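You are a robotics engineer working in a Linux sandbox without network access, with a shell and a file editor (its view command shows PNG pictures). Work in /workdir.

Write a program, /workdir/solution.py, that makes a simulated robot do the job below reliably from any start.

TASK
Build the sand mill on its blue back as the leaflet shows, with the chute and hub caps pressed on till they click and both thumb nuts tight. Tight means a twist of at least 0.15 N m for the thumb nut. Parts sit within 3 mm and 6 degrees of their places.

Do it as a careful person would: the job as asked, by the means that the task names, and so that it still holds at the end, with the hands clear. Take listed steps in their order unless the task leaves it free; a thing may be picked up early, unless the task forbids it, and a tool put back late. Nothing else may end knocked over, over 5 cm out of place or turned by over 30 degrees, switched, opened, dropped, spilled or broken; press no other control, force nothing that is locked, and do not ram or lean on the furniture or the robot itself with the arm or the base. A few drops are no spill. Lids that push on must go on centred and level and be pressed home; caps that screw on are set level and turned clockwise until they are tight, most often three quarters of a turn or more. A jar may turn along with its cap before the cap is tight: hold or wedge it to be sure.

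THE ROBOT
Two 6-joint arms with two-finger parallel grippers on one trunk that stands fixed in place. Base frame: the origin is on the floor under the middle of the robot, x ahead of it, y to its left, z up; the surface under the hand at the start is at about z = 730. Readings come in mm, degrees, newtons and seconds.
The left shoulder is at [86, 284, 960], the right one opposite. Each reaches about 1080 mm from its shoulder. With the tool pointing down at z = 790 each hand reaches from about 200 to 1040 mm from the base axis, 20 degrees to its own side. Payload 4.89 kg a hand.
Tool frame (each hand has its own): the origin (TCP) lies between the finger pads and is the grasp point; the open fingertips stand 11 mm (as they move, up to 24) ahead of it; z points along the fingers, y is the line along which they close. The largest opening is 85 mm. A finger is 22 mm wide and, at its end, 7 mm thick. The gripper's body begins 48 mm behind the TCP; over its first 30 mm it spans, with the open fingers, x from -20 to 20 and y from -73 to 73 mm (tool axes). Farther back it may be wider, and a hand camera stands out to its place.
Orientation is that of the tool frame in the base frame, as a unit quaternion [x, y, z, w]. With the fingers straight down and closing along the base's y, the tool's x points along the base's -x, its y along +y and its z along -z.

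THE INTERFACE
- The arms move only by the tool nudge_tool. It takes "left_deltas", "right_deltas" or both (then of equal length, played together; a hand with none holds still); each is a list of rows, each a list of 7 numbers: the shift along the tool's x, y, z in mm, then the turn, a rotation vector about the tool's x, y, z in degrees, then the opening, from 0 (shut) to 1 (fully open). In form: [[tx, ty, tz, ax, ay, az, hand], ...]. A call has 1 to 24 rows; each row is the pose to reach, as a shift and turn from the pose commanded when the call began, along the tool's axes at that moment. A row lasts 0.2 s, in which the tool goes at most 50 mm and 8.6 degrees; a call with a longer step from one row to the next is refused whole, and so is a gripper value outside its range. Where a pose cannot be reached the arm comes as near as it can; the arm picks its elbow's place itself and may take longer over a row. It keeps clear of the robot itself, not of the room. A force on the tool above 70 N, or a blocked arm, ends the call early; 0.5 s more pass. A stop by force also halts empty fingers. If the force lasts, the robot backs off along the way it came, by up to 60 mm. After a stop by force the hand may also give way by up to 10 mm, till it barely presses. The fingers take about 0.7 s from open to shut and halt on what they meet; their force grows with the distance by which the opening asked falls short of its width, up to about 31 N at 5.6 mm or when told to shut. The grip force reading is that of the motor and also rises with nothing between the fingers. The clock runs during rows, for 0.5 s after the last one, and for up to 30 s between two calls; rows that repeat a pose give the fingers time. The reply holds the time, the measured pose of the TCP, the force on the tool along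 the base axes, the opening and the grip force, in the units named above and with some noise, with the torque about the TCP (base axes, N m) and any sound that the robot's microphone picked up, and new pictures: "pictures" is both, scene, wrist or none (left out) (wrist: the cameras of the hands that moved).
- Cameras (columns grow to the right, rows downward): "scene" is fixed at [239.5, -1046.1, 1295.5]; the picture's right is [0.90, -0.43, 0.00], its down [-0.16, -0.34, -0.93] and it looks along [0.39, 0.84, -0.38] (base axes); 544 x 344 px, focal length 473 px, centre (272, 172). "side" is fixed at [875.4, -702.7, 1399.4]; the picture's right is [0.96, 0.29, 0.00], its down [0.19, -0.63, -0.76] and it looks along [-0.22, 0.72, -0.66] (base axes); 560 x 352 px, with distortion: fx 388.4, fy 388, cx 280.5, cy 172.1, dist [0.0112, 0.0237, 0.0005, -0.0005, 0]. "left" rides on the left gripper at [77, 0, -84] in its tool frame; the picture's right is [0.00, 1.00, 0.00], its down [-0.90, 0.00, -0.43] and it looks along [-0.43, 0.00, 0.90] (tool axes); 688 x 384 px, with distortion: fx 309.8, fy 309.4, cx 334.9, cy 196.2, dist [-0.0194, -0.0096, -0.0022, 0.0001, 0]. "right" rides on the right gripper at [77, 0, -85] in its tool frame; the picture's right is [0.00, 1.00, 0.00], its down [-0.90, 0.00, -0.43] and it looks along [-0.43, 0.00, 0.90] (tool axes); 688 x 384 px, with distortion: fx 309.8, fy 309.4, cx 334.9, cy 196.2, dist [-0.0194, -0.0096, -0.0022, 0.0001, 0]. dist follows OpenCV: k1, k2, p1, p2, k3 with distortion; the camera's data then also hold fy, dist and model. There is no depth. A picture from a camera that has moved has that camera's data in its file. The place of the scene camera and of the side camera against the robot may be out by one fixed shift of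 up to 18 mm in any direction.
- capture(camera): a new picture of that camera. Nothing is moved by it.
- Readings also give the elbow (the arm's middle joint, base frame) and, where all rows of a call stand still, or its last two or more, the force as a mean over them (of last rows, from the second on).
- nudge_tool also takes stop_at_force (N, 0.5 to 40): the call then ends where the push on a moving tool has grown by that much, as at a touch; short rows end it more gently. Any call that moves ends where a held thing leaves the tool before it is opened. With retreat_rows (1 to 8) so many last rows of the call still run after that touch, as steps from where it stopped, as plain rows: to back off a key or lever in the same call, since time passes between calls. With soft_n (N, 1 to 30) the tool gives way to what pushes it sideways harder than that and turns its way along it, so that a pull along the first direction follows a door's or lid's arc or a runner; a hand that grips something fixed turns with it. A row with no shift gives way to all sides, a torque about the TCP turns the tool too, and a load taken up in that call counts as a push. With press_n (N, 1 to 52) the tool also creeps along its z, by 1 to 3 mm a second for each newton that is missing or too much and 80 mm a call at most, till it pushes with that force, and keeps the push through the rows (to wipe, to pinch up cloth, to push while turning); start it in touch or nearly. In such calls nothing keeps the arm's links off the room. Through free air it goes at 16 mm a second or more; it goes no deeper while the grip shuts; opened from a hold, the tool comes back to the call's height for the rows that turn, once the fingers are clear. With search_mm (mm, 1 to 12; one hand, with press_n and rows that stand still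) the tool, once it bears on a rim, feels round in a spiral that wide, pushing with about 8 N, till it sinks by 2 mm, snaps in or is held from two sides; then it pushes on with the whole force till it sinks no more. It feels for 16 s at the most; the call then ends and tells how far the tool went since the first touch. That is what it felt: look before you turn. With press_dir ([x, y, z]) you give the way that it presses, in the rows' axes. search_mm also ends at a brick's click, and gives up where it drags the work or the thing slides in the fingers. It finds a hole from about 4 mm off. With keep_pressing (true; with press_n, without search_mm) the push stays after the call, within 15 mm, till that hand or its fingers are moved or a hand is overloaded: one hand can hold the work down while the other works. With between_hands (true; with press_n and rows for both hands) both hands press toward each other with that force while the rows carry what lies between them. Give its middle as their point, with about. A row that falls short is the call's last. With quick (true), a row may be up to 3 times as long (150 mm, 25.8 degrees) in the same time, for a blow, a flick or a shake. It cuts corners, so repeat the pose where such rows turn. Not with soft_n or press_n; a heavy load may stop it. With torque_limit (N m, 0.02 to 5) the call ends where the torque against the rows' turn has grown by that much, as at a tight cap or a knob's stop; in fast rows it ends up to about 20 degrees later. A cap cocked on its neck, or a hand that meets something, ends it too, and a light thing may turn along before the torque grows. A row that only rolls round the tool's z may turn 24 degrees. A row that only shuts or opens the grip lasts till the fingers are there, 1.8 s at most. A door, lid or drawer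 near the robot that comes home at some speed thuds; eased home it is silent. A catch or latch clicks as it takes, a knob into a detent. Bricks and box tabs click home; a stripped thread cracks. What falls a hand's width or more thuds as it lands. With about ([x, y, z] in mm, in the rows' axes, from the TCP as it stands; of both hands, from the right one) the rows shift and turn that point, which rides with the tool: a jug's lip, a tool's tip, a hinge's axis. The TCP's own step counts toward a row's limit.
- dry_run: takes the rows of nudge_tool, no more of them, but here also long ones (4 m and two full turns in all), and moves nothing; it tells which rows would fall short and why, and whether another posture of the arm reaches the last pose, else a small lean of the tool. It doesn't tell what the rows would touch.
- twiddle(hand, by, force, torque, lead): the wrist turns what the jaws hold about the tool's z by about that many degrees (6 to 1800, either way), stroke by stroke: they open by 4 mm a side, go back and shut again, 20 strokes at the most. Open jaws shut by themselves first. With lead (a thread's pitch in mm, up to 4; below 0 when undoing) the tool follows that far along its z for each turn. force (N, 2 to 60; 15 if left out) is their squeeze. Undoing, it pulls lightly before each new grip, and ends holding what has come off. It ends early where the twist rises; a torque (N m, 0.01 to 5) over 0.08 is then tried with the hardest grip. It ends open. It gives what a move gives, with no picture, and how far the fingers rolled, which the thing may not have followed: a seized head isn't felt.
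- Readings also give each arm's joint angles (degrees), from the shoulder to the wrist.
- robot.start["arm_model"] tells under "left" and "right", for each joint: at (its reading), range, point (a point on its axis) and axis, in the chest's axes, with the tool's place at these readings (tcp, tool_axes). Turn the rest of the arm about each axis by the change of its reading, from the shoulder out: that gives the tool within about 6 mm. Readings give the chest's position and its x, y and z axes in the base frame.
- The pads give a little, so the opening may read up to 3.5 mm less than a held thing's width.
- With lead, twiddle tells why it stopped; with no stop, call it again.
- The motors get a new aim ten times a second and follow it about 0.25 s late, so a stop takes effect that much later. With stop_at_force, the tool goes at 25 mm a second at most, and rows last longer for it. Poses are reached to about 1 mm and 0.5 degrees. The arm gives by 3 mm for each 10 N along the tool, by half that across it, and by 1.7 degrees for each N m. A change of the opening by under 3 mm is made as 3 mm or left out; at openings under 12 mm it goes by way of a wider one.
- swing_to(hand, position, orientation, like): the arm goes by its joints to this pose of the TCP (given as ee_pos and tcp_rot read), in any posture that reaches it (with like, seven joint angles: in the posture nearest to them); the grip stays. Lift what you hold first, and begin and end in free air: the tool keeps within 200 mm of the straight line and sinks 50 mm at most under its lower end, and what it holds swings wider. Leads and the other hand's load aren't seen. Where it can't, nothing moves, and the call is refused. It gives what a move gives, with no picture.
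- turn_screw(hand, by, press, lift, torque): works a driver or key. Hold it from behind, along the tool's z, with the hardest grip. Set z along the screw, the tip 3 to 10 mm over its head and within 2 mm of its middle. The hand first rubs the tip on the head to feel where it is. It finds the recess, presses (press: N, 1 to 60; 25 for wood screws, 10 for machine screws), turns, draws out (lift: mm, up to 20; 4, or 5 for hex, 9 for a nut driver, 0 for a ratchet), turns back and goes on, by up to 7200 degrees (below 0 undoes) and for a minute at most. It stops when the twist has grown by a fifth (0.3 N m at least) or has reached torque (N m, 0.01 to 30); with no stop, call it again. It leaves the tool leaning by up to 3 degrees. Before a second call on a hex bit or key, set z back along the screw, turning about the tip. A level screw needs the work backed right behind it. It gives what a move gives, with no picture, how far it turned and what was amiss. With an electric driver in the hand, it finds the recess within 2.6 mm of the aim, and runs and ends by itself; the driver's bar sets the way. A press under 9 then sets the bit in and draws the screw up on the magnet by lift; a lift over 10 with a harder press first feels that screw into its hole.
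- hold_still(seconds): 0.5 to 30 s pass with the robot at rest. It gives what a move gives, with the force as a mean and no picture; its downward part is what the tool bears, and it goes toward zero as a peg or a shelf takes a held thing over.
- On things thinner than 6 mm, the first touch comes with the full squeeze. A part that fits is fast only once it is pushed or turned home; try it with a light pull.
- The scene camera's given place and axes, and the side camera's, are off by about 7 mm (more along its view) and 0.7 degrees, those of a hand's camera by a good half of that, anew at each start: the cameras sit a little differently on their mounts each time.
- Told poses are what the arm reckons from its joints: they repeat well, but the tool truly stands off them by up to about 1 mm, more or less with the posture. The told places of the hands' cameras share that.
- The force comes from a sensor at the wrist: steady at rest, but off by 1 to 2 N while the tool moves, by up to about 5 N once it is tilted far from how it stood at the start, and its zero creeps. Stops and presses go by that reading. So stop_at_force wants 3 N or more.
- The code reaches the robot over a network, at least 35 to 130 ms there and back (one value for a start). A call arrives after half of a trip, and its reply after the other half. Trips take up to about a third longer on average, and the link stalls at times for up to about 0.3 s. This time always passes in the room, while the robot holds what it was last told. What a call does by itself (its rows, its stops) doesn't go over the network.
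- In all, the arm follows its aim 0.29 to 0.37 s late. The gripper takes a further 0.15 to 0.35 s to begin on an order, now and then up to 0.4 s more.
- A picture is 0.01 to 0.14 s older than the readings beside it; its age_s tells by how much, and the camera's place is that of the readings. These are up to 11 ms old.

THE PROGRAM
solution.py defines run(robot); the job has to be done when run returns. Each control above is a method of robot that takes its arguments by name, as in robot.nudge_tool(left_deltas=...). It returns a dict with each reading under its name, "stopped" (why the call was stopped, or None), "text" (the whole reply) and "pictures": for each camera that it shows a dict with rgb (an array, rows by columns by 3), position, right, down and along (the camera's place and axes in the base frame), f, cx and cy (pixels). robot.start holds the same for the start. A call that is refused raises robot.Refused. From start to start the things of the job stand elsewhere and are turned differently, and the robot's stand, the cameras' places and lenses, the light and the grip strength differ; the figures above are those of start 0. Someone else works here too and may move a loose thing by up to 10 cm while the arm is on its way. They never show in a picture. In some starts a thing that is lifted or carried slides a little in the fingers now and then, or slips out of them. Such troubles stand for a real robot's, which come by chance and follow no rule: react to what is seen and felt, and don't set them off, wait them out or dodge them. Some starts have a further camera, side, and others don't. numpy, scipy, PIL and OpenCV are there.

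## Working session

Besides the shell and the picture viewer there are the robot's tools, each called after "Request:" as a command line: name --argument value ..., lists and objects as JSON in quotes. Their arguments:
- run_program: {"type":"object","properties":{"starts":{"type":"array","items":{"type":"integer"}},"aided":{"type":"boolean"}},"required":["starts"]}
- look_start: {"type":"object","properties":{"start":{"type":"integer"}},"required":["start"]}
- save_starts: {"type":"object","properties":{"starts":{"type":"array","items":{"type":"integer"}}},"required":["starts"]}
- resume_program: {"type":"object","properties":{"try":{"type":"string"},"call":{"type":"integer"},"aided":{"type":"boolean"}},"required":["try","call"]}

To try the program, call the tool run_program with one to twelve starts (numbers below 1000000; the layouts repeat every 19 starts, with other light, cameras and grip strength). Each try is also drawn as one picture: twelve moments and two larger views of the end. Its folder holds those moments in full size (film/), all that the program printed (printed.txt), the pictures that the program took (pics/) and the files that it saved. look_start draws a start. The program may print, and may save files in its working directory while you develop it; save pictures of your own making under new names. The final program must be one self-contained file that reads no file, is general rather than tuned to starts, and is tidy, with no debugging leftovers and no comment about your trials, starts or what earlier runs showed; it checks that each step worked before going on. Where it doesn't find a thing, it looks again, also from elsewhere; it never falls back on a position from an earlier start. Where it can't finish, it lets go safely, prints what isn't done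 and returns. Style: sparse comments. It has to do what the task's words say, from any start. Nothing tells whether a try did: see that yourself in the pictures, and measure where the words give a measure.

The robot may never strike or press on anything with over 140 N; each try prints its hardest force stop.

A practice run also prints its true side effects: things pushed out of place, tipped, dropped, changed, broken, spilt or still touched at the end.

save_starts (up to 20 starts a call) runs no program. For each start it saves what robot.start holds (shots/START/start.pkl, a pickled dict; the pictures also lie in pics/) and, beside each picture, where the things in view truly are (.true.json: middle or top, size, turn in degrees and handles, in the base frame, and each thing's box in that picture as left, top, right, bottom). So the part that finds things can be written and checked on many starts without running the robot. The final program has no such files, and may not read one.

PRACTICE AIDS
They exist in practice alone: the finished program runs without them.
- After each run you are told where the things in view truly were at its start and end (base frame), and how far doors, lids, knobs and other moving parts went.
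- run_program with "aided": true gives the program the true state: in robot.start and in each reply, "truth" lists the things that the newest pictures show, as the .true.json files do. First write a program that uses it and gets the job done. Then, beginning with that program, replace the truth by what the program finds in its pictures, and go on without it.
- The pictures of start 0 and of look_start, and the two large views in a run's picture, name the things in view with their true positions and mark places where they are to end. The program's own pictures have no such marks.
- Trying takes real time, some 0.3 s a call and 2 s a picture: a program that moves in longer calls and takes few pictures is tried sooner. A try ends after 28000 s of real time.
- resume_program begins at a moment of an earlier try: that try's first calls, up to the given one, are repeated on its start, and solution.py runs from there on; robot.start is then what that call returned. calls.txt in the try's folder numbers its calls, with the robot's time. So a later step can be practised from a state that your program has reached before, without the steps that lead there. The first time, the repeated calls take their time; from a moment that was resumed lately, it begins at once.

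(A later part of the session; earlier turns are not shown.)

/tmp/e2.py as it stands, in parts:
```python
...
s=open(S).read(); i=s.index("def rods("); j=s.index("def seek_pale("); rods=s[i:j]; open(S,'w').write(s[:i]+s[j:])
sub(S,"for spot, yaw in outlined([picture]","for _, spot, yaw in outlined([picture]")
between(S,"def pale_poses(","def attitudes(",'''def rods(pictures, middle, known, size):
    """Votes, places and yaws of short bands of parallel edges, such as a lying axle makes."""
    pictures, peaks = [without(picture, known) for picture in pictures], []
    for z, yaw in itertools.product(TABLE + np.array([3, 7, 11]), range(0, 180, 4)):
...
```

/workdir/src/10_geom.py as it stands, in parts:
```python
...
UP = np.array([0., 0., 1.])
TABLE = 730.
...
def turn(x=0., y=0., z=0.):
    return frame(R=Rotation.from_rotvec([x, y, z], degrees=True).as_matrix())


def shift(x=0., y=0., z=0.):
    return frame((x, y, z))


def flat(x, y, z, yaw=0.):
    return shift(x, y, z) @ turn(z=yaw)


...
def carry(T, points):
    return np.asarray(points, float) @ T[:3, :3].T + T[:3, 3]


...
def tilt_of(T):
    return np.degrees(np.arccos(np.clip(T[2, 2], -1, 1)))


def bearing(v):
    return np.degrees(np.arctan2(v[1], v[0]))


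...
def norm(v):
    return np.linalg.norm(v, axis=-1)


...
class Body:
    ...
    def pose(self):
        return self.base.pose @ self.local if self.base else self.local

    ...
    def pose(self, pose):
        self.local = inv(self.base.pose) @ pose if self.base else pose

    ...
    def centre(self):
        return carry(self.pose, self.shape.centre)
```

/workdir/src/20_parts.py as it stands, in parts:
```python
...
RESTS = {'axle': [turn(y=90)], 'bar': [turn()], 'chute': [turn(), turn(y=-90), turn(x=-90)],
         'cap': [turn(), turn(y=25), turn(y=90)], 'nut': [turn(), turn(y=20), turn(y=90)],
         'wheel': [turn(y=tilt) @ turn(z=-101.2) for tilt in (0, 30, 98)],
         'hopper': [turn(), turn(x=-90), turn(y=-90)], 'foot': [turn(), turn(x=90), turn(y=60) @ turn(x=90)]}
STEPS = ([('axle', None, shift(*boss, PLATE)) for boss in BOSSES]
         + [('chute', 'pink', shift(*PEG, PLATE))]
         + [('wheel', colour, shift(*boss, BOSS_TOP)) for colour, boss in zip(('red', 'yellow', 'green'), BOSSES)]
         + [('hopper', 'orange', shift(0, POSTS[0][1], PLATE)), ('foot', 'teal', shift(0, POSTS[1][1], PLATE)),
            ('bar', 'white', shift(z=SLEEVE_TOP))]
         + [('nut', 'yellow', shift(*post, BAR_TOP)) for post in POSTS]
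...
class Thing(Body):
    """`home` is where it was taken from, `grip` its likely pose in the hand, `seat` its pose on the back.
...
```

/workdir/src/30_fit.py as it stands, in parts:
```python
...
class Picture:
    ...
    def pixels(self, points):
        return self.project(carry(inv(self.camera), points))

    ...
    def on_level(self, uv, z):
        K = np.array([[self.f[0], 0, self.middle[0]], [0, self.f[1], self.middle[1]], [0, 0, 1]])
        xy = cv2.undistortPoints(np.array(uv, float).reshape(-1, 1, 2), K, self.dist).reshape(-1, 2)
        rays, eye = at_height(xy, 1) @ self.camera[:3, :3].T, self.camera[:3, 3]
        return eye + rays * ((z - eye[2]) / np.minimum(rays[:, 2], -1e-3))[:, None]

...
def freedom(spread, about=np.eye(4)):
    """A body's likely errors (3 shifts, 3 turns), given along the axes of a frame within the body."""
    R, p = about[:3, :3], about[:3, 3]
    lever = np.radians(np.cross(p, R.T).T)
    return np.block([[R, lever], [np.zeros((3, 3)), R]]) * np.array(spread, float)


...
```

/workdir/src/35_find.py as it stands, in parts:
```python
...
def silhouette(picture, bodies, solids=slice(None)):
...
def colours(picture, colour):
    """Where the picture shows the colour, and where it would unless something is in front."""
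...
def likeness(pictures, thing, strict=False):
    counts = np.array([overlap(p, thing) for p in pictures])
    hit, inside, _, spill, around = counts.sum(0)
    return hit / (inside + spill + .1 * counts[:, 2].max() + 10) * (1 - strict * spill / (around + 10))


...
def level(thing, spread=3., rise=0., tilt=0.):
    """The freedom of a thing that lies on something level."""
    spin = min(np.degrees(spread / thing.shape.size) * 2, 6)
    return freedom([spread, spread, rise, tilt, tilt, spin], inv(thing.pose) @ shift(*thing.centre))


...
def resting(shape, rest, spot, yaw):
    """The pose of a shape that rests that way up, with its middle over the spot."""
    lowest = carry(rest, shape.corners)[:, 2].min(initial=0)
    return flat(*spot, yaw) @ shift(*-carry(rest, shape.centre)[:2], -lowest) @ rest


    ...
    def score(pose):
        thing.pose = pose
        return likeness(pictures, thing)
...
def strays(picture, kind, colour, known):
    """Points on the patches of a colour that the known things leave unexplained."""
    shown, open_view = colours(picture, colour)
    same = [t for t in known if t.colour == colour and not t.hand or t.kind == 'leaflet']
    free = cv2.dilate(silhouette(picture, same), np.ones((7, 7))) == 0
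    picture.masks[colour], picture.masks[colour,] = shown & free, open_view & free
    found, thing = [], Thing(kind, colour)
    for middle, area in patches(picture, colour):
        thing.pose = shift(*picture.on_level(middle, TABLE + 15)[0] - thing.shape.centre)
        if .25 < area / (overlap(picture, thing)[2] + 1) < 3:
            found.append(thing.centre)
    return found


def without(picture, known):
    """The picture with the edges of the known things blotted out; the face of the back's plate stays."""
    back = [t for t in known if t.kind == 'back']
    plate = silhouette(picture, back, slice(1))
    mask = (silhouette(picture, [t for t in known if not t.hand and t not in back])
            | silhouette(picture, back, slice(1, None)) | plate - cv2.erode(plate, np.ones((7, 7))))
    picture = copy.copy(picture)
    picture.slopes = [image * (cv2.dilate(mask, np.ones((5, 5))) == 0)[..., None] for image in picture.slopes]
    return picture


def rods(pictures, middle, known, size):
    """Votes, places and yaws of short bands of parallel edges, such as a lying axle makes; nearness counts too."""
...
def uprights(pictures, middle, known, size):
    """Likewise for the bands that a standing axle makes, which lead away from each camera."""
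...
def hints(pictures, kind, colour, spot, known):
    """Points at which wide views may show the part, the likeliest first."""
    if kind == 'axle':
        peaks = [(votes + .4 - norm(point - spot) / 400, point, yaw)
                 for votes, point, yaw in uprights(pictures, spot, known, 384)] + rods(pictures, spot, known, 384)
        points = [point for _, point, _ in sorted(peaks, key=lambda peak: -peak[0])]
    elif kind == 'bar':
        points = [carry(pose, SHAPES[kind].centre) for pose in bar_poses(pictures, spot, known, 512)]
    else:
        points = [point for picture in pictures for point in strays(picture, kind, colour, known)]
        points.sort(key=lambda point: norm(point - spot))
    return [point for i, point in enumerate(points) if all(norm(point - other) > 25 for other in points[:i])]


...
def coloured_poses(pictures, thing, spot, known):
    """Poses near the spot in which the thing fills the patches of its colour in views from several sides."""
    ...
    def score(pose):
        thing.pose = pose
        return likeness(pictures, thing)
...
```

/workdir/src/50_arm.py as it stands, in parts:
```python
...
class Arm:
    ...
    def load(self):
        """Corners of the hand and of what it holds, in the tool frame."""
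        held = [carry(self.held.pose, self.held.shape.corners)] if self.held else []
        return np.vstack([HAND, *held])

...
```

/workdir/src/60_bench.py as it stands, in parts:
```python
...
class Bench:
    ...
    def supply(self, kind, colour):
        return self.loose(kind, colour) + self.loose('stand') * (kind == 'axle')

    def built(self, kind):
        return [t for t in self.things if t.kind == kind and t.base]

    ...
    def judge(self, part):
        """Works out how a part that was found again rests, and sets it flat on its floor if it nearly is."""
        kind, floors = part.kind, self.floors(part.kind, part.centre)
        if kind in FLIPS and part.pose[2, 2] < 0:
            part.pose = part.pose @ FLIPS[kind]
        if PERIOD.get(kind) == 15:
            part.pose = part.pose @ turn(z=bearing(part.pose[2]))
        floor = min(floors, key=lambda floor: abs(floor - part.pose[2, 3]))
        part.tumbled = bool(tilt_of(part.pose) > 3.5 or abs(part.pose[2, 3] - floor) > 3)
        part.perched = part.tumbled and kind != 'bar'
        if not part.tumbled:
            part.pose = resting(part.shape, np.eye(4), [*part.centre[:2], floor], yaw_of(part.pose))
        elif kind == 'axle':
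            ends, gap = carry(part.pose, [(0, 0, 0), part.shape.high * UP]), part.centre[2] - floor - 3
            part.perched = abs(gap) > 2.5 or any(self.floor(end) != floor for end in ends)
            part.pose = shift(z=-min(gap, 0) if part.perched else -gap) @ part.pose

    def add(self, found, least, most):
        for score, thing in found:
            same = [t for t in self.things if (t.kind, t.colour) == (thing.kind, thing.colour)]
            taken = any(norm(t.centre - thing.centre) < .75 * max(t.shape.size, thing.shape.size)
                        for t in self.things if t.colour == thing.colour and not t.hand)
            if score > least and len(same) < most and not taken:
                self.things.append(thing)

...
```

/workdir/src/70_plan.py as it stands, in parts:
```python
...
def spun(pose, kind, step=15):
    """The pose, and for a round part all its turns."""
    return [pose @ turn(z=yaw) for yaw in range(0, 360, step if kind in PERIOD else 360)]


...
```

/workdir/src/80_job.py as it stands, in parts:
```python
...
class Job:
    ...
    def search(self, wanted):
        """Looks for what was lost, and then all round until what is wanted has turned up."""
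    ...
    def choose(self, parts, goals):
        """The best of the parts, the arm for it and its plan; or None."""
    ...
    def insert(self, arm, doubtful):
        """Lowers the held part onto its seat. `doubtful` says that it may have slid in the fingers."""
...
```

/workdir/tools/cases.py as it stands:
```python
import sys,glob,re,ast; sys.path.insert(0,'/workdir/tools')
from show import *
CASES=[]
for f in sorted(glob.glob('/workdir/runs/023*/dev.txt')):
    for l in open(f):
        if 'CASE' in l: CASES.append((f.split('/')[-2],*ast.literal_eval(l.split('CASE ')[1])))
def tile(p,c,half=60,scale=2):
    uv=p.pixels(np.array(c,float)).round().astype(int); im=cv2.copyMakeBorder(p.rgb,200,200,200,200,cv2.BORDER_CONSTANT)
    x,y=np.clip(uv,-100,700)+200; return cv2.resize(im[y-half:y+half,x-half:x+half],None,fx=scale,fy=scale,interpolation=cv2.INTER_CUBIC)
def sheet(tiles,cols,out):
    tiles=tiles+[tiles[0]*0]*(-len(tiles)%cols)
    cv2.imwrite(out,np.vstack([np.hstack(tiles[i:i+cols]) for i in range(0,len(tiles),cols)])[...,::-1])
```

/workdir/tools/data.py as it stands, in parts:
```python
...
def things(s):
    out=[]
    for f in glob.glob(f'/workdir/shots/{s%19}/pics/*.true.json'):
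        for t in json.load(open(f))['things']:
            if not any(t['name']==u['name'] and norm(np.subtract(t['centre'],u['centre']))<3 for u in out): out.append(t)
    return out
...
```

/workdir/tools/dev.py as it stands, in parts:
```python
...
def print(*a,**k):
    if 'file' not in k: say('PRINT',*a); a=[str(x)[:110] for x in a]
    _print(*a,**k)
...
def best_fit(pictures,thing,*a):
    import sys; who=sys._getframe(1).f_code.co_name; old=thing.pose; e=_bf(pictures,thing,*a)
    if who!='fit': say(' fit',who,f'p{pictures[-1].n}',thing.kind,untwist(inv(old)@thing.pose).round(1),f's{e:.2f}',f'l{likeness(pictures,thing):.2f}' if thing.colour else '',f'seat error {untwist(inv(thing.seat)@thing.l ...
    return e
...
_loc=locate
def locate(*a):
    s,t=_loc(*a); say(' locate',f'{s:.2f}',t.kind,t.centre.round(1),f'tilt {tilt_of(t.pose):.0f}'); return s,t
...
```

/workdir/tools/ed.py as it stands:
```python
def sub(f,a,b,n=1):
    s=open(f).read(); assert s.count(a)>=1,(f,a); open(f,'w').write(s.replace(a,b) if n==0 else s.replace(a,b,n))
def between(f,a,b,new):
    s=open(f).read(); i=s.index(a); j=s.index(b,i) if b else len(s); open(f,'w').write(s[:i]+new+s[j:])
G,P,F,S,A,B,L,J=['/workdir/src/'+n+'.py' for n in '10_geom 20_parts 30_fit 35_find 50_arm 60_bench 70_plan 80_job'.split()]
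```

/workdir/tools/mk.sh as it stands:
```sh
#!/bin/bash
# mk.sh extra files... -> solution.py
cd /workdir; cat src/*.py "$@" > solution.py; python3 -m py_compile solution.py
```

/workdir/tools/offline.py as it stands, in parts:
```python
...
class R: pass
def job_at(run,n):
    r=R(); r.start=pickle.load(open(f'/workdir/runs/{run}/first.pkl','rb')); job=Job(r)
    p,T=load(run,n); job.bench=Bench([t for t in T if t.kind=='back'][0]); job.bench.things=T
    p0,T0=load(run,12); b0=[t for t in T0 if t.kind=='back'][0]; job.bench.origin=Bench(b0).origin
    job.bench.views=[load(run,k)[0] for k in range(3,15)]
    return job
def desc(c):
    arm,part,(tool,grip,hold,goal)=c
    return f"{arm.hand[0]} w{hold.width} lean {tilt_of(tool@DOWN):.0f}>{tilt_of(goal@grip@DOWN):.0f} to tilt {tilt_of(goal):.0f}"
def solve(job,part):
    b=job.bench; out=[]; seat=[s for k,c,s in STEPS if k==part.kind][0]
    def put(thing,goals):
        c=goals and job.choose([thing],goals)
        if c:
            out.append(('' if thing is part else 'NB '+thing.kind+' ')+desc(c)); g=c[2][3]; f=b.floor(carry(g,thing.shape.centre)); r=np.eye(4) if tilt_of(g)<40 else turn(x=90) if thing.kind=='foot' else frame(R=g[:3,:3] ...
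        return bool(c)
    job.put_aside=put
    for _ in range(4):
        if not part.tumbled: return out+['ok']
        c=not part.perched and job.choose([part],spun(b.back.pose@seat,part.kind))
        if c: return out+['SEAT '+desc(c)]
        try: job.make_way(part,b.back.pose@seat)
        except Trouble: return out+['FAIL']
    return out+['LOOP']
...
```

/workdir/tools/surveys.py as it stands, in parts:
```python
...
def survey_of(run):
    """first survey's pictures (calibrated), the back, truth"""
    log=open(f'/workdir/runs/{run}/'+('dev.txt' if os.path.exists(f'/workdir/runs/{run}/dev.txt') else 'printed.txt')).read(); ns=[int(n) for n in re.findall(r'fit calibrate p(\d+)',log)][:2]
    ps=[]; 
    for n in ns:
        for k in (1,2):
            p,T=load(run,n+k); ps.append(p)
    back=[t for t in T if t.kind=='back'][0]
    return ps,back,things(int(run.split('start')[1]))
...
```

```bash
cd /workdir; cat > /tmp/e.py <<'EOF'
exec(open('/workdir/tools/ed.py').read())
sub(S,'''        thing.pose = shift(*picture.on_level(middle, TABLE + 15)[0] - thing.shape.centre)
''','''        thing.pose = resting(thing.shape, RESTS[kind][0], [*picture.on_level(middle, TABLE + 15)[0, :2], TABLE], 0)
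''')
sub(S,'''def without(picture, known):''','''def mark_steel(picture, known):
    """Gives the picture a colour for steel: what is not blue on the bare face of the back's plate."""
    back = [t for t in known if t.kind == 'back']
    blue, _ = colours(picture, 'blue')
    covered = cv2.dilate(silhouette(picture, [t for t in known if t not in back and not t.hand]), np.ones((7, 7)))
    bare = (cv2.erode(silhouette(picture, back, slice(1)), np.ones((7, 7))) > covered) & ~picture.masks['hand']
    picture.masks['steel'], picture.masks['steel',] = bare & ~blue, bare


def without(picture, known):''')
EOF
python3 /tmp/e.py; tools/mk.sh tools/dev.py; cat > /tmp/t.py <<'EOF'
import sys; sys.path.insert(0,'/workdir/tools')
from offline import *
from data import tile as grid_
ims=[]
for run,ns,true in (('032_start231',(58,59,60,61),(631,461,745,108)),('032_start231',(62,63),(631,461,745,108)),('033_start238',(42,43,44),(765,-63,742,101)),('033_start238',(40,41),(765,-63,742,101)),('033_start238',(52,53),(776,-114,738,90)),('033_start238',(169,170,171),(776,-114,738,90))):
    L=[load(run,n) for n in ns]; ps=[p for p,_ in L]; T=load(run,max(ns)+(ns[0]==58))[1]; known=[t for t in T if t.kind not in('tray','rails')]
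    if ns[0] in(58,): print([t.kind for t in known if t.base])
    spot=np.array(true[:3])+[8,-8,0.]
    for p in ps: mark_steel(p,known)
    print(run,ns,[[x.round() for x in strays(p,'axle','steel',known)] for p in ps])
    thing=Thing('axle','steel'); t=time.time(); poses=coloured_poses(ps,thing,spot,known); R=[]
    for thing.pose in poses: R.append((likeness(ps,thing),thing.pose))
    l,thing.pose=max(R,key=lambda r:r[0]); print('  ',round(l,2),thing.centre.round(1),round(tilt_of(thing.pose),1),true,round(time.time()-t,1))
    e=best_fit(ps,thing,[thing.pose],freedom([1,1,1,2,2,0],shift(*thing.shape.centre)),known); print('  ',round(e,2),round(likeness(ps,thing),2),thing.centre.round(1),round(tilt_of(thing.pose),1))
    for p in ps[:3]:
        im=p.rgb[...,::-1].copy(); im[p.masks['steel']]=(0,0,255); u=p.pixels(thing.centre[None])[0].astype(int); im=cv2.copyMakeBorder(im,100,100,100,100,0)[u[1]+20:u[1]+180,u[0]+20:u[0]+180]; ims.append(cv2.resize(im,(240,240)))
cv2.imwrite('/workdir/v/s.png',grid_(ims,6))
EOF
python3 /tmp/t.py
```

```text
['axle', 'axle']
032_start231 (58, 59, 60, 61) [[array([630., 463., 733.])], [array([630., 460., 733.])], [array([630., 462., 733.])], [array([630., 461., 733.])]]
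   0.68 [631.2 461.6 745.2] 68.8 (631, 461, 745, 108) 0.8
   0.67 0.66 [631.  461.5 746.3] 70.9
032_start231 (62, 63) [[array([629., 461., 733.])], [array([630., 460., 733.])]]
   0.63 [630.8 461.3 745.8] 64.7 (631, 461, 745, 108) 0.4
   0.7 0.61 [631.2 461.6 746.4] 65.3
033_start238 (42, 43, 44) [[array([763., -67., 733.])], [array([764., -65., 733.])], [array([765., -63., 733.])]]
   0.72 [764.6 -63.9 743.6] 101.3 (765, -63, 742, 101) 0.6
   0.4 0.7 [764.8 -63.6 743.1] 100.8
033_start238 (40, 41) [[array([764., -64., 733.])], [array([765., -63., 733.])]]
   0.68 [766.  -65.9 739. ] 66.4 (765, -63, 742, 101) 0.4
   0.67 0.67 [766.  -65.4 738.8] 66.5
033_start238 (52, 53) [[array([ 768., -109.,  733.])], [array([ 770., -106.,  733.])]]
   0.66 [ 778.2 -115.8  738.6] 84.0 (776, -114, 738, 90) 0.4
   0.66 0.64 [ 777.4 -116.1  738.9] 83.7
033_start238 (169, 170, 171) [[array([ 767., -111.,  733.])], [array([ 776., -115.,  733.])], [array([ 772., -107.,  733.])]]
   0.78 [ 776.6 -114.7  739.5] 93.3 (776, -114, 738, 90) 0.7
   0.55 0.74 [ 776.5 -114.5  740.4] 90.8
```

View /workdir/v/s.png

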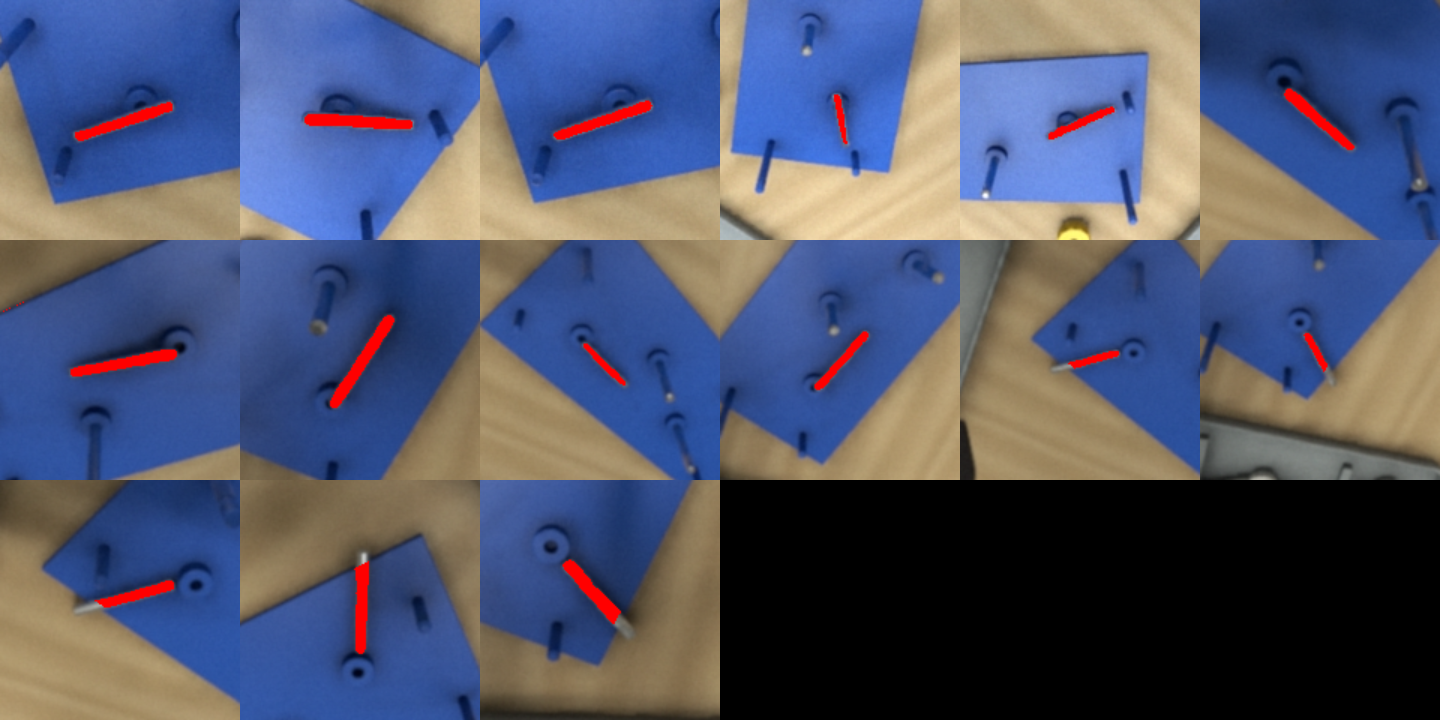

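```bash
cd /workdir; cat > /tmp/e.py <<'EOF'
exec(open('/workdir/tools/ed.py').read())
between(S,'def mark_steel','def without','''def streaks(picture, known):
    """Points at which an axle may lie on the back. It makes a colour of its own there: whatever is not blue."""
    back = [t for t in known if t.kind == 'back']
    blue, _ = colours(picture, 'blue')
    covered = cv2.dilate(silhouette(picture, [t for t in known if t not in back and not t.hand]), np.ones((7, 7)))
    bare = (cv2.erode(silhouette(picture, back, slice(1)), np.ones((7, 7))) > covered) & ~picture.masks['hand']
    picture.masks['steel'], picture.masks['steel',] = bare & ~blue, bare
    return strays(picture, 'axle', 'steel', known)


''')
sub(S,'''        points = [point for _, point, _ in sorted(peaks, key=lambda peak: -peak[0])]
''','''        points = [point for picture in pictures for point in streaks(picture, known)][:2]
        points += [point for _, point, _ in sorted(peaks, key=lambda peak: -peak[0])]
''')
between(S,'def locate(','''    if kind == 'bar':
        poses = [pose @ middle''','''def locate_axle(pictures, spot, known):
    """An axle near the spot that lies on the back, or stands or lies elsewhere; with its score."""
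    axle, steel = Thing('axle', None), Thing('axle', 'steel')
    if sum(bool(streaks(picture, known)) for picture in pictures) > 1:
        results = [(likeness(pictures, steel), steel.pose) for steel.pose in coloured_poses(pictures, steel, spot, known)]
        alike, axle.pose = max(results, key=lambda r: r[0])
        if alike > .55:
            return alike + .5, axle
    votes, point, _ = uprights(pictures, spot, known, 80)[0]
    edges = best_fit(pictures, axle, [shift(*point[:2], TABLE + 3)], level(axle, 1.5, 1.5), known)
    standing, (lying, point, yaw) = .1 + votes / 2 + edges, rods(pictures, spot, known, 120)[0]
    if lying > standing:
        axle.pose = flat(*point, yaw) @ turn(y=90) @ shift(*-axle.shape.centre)
    return .1 + max(lying, standing), axle


def locate(pictures, kind, colour, spot, known):
    """The part near the spot, in the pose that explains most edges of close views; with its score."""
    if kind == 'axle':
        return locate_axle(pictures, spot, known)
    thing, results = Thing(kind, colour), []
    middle = shift(*thing.shape.centre)
''')
between(B,'''        elif kind == 'axle':
            ends, gap''','''
    def add(''','''        elif kind == 'axle':
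            ends, gap = carry(part.pose, [(0, 0, 0), part.shape.high * UP]), part.centre[2] - floor - 3
            part.perched = abs(gap) > 3.5 or tilt_of(part.pose) < 83.5 or max(map(self.floor, ends)) > floor
            lying = resting(part.shape, turn(y=90), [*part.centre[:2], floor], bearing(part.pose[:2, 2]))
            part.pose = shift(z=-min(gap, 0)) @ part.pose if part.perched else lying
''')
EOF
python3 /tmp/e.py; tools/mk.sh tools/dev.py; cat > /tmp/t.py <<'EOF'
import sys; sys.path.insert(0,'/workdir/tools')
from offline import *
for run,wide,ns,true in (('032_start231',(62,63),(58,59,60,61),(631,461,745,108)),('033_start238',(40,41),(42,43,44),(765,-63,742,101)),('033_start238',(52,53),(169,170,171),(776,-114,738,90)),('033_start238',(173,174),(175,176,177),(646,-51,733,90))):
    job=job_at(run,wide[1]); known=job.bench.scenery; spot=np.array(true[:3])+[18,-18,0.]
    H=hints([load(run,n)[0] for n in wide],'axle',None,spot,known); print([h.round() for h in H[:3]])
    s,part=locate([load(run,n)[0] for n in ns],'axle',None,H[0],known); job.bench.judge(part); job.bench.things.append(part)
    print(round(s,2),part.centre.round(1),round(tilt_of(part.pose)),part.perched,true,solve(job,part))
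EOF
python3 /tmp/t.py; cat > /tmp/t2.py <<'EOF'
import sys; sys.path.insert(0,'/workdir/tools')
from offline import *
for i,(run,kind,col,n0,n1,spot,tr) in enumerate(CASES):
    if i%3 and kind!='axle': continue
    job=job_at(run,n0); known=job.bench.scenery; t=time.time()
    H=hints([load(run,n0)[0]],kind,col,np.array(spot),known)
    rank=[k for k,h in enumerate(H) if norm(h[:2]-tr['centre'][:2])<30][:1]
    s,part=locate([load(run,n)[0] for n in range(n0+1,n1+1)],kind,col,np.array(tr['centre'])+[5,5,0.],known)
    print(i,kind,rank,round(s,2),(part.centre-tr['centre']).round(),round(tilt_of(part.pose)),tr['tilt'],round(time.time()-t),flush=True)
EOF
timeout 500 python3 /tmp/t2.py
```

```text
[array([629., 461., 733.]), array([777., 251., 755.]), array([715., 303., 741.])]
1.19 [631.5 462.  745.9] 68 True (631, 461, 745, 108) ['l w6 lean 0>22 to tilt 90', 'l w6 lean 0>0 to tilt 90', 'l w6 lean 0>0 to tilt 90', 'l w6 lean 0>0 to tilt 90', 'LOOP']
[array([764., -64., 733.]), array([ 907., -151.,  755.]), array([ 828., -228.,  733.])]
1.21 [764.5 -62.8 743.5] 80 True (765, -63, 742, 101) ['r w6 lean 0>10 to tilt 90', 'l w6 lean 0>0 to tilt 90', 'l w6 lean 0>0 to tilt 90', 'l w6 lean 0>0 to tilt 90', 'LOOP']
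[array([ 768., -109.,  733.]), array([ 905., -150.,  755.]), array([ 825., -226.,  737.])]
1.29 [ 776.1 -114.6  737.8] 90 False (776, -114, 738, 90) ['r w6 lean 0>0 to tilt 90', 'l w6 lean 0>0 to tilt 90', 'l w6 lean 0>0 to tilt 90', 'l w6 lean 0>0 to tilt 90', 'LOOP']
[array([645., -52., 733.]), array([688., 102., 741.]), array([804., -99., 755.])]
1.26 [644.8 -51.5 732.8] 90 False (646, -51, 733, 90) ['r w6 lean 0>0 to tilt 90', 'l w6 lean 0>0 to tilt 90', 'l w6 lean 0>0 to tilt 90', 'l w6 lean 0>0 to tilt 90', 'LOOP']
0 cap [0] 1.19 [-0. -1.  0.] 86 90 2
1 axle [0] 1.38 [-1. -2.  0.] 90 90 11
3 axle [2] 1.04 [-0. -0.  0.] 90 90 11
5 axle [0] 1.28 [ 1. -2.  0.] 90 90 11
6 chute [0] 1.33 [ 0. -0.  1.] 90 90 2
9 wheel [0] 1.33 [ 0. -1. -0.] 97 98 3
12 foot [0] 1.25 [-0. -0.  1.] 90 90 3
14 axle [0] 0.96 [-0. -2.  3.] 90 79 11
15 cap [0] 1.34 [-0. -1.  1.] 155 155 1
16 axle [2] 1.29 [ 1. -0.  0.] 90 90 10
18 axle [1] 1.35 [22. 41.  0.] 90 90 10
21 bar [0] 1.3 [ 0. -1.  0.] 7 7 7
24 wheel [0] 1.29 [ 1. -0.  1.] 0 0 2
27 foot [0] 1.35 [-0.  0.  0.] 91 90 4
28 axle [0] 1.15 [ 0. -1.  1.] 94 90 9
30 axle [0] 1.24 [0. 0. 0.] 90 90 11
32 axle [2] 1.33 [ 0. -1.  0.] 90 90 10
33 chute [0] 0.96 [-0. -0.  1.] 0 0 2
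36 nut [0] 1.29 [-0. -0.  1.] 35 35 2
39 hopper [0] 1.36 [ 0. -0.  1.] 160 20 3
42 axle [1] 1.01 [ 0. -1.  1.] 90 82 11
44 axle [0] 1.27 [-0. -0.  1.] 89 90 9
45 cap [0] 1.25 [-0. -0.  1.] 179 180 2
46 axle [1] 1.29 [0. 1. 2.] 90 90 10
48 nut [0] 1.27 [-0. -1.  1.] 179 180 2
51 wheel [0] 1.32 [-0. -1.  0.] 98 98 3
54 hopper [0] 1.33 [ 13. -27. -15.] 180 27 3
```

```bash
cd /workdir; sed -i 's/seat=\[s for k,c,s in STEPS if k==part.kind\]\[0\]/seat=[s for k,c,s in STEPS if k==part.kind][len(b.built(part.kind))]/' tools/offline.py; python3 /tmp/t.py | grep -v "^\[arr"; cat > /tmp/t3.py <<'EOF'
import sys; sys.path.insert(0,'/workdir/tools')
from offline import *
import glob,re
for run in ['033_start231','033_start235','033_start228','032_start233','032_start246','031_start239','031_start240','031_start245','030_start229','030_start234','030_start237']:
    txt=open(f'/workdir/runs/{run}/dev.txt').read(); out=[]
    for k in range(3):
        i=txt.index(f'STEP {k} axle'); n=int(re.search(r'shows p(\d+)',txt[i:])[1]); job=job_at(run,n); b=job.bench
        c=job.choose(b.supply('axle',None),spun(b.back.pose@STEPS[k][2],'axle')); out.append(desc(c)[:14] if c else None)
    i=txt.index(f'STEP 4 wheel'); n=int(re.search(r'shows p(\d+)',txt[i:])[1]); job=job_at(run,n)
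    for axle in job.bench.built('axle'):
        c=job.choose([axle],[axle.pose@turn(z=y) for y in (90,-90)]); out.append(desc(c)[:14] if c else None)
    print(run,out,flush=True)
EOF
python3 /tmp/t3.py
```

```text
1.19 [631.5 462.  745.9] 68 True (631, 461, 745, 108) ['l w6 lean 0>22 to tilt 90', 'SEAT l w6 lean 20>70 to tilt 0']
1.21 [764.5 -62.8 743.5] 80 True (765, -63, 742, 101) ['r w6 lean 0>10 to tilt 90', 'SEAT r w6 lean 20>70 to tilt 0']
1.29 [ 776.1 -114.6  737.8] 90 False (776, -114, 738, 90) ['SEAT r w6 lean 20>70 to tilt 0']
1.26 [644.8 -51.5 732.8] 90 False (646, -51, 733, 90) ['SEAT r w6 lean 20>70 to tilt 0']
033_start231 ['l w6 lean 0>0 ', 'l w6 lean 0>0 ', 'l w6 lean 0>0 ', 'l w6 lean 0>0 ', 'l w6 lean 0>0 ', 'l w6 lean 0>0 ']
033_start235 ['l w6 lean 0>0 ', 'l w6 lean 0>0 ', 'l w6 lean 0>0 ', 'l w6 lean 0>0 ', 'l w6 lean 0>0 ', 'l w6 lean 0>0 ']
033_start228 ['l w6 lean 0>0 ', 'l w6 lean 0>0 ', 'l w6 lean 0>0 ', 'l w6 lean 0>0 ', 'l w6 lean 0>0 ', 'l w6 lean 0>0 ']
032_start233 ['l w6 lean 0>0 ', 'l w6 lean 0>0 ', 'l w6 lean 0>0 ', 'l w6 lean 0>0 ', 'l w6 lean 0>0 ', 'l w6 lean 0>0 ']
032_start246 ['l w6 lean 0>0 ', 'l w6 lean 0>0 ', 'l w6 lean 0>0 ', 'r w6 lean 0>0 ', 'l w6 lean 0>0 ', 'l w6 lean 0>0 ']
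031_start239 ['l w6 lean 0>0 ', 'l w6 lean 0>0 ', 'l w6 lean 0>0 ', 'r w6 lean 0>0 ', 'l w6 lean 0>0 ', 'l w6 lean 0>0 ']
031_start240 ['l w6 lean 0>0 ', 'l w6 lean 0>0 ', 'l w6 lean 0>0 ', 'l w6 lean 0>0 ', 'l w6 lean 0>0 ', 'l w6 lean 0>0 ']
031_start245 ['l w6 lean 0>0 ', 'l w6 lean 0>0 ', 'l w6 lean 0>0 ', 'l w6 lean 0>0 ', 'l w6 lean 0>0 ', 'l w6 lean 0>0 ']
030_start229 ['l w6 lean 0>0 ', 'l w6 lean 0>0 ', 'l w6 lean 0>0 ', 'l w6 lean 0>0 ', 'l w6 lean 0>0 ', 'l w6 lean 0>0 ']
030_start234 ['l w6 lean 0>0 ', 'l w6 lean 0>0 ', 'l w6 lean 0>0 ', 'r w6 lean 0>0 ', 'l w6 lean 0>0 ', 'l w6 lean 0>0 ']
030_start237 ['l w6 lean 0>0 ', 'l w6 lean 0>0 ', 'l w6 lean 0>0 ', 'l w6 lean 0>0 ', 'r w6 lean 0>0 ', 'l w6 lean 0>0 ']
```

```bash
cd /workdir; sed -n '120,200p' tools/dev.py | cut -c1-240; ls runs/033_start238/ck*
```

```text
Job.build_in=build_in
traced(Job,'calibrate','survey','inspect','put_aside','place_back','push_home','confirm','tighten','nip_up','run_down','gauge','bear_down','plan_hold','recover','find_back','make_way','reach_for','look_for','set_down','feel_for')
traced(Bench,'lose')
_loc=locate
def locate(*a):
    s,t=_loc(*a); say(' locate',f'{s:.2f}',t.kind,t.centre.round(1),f'tilt {tilt_of(t.pose):.0f}'); return s,t
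_init=Job.__init__
def init(self,robot):
    _init(self,robot); DEV['job']=self
    if DEV.get('resume'):
        run_,call=DEV['resume']; ck=pickle.load(open(f'/workdir/runs/{run_}/ck{call}.pkl','rb')); things=[]
        for k,c,p,h,s in ck['things']: t=Thing(k,c,p); t.hand,t.seat=h,s; things.append(t)
        self.bench=Bench([t for t in things if t.kind=='back'][0]); self.bench.things=things; self.bench.origin=ck['origin']; self.todo=STEPS[-ck['todo']:]
        [self.bench.seat(t,t.seat) for t in things if t.seat is not None]; self.link.reply=DEV['now']
        for a,d in zip(self.arms,ck['arms']): a.__dict__.update(d)
        self.busy=self.arms[ck['busy']]; self.prepare=lambda:None
Job.__init__=init
_run=run
def run(robot):
    robot=DEV['robot']=Logged(robot)
    if DEV.get('resume'):
        import glob
        DEV['now']=robot.start; robot.n=DEV['resume'][1]
        robot.start=pickle.load(open(DEV.get('first_from') or f'/workdir/runs/{DEV["resume"][0]}/first.pkl','rb'))
    DEV['first']={}; pickle.dump(robot.start,open('first.pkl','wb'))
    try: _run(robot)
    except KeyboardInterrupt: DEV['job'].withdraw()
    except Exception: say(traceback.format_exc()); print('EXC',traceback.format_exc()[-100:])
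    print('END',len(DEV['job'].todo),'left; t',round(robot.t),'real',round(time.time()-T0))
runs/033_start238/ck113.pkl
runs/033_start238/ck159.pkl
runs/033_start238/ck47.pkl
runs/033_start238/ck482.pkl
runs/033_start238/ck593.pkl
runs/033_start238/ck64.pkl
runs/033_start238/ck67.pkl
runs/033_start238/ck686.pkl
runs/033_start238/ck779.pkl
runs/033_start238/ck872.pkl
runs/033_start238/ck89.pkl
```

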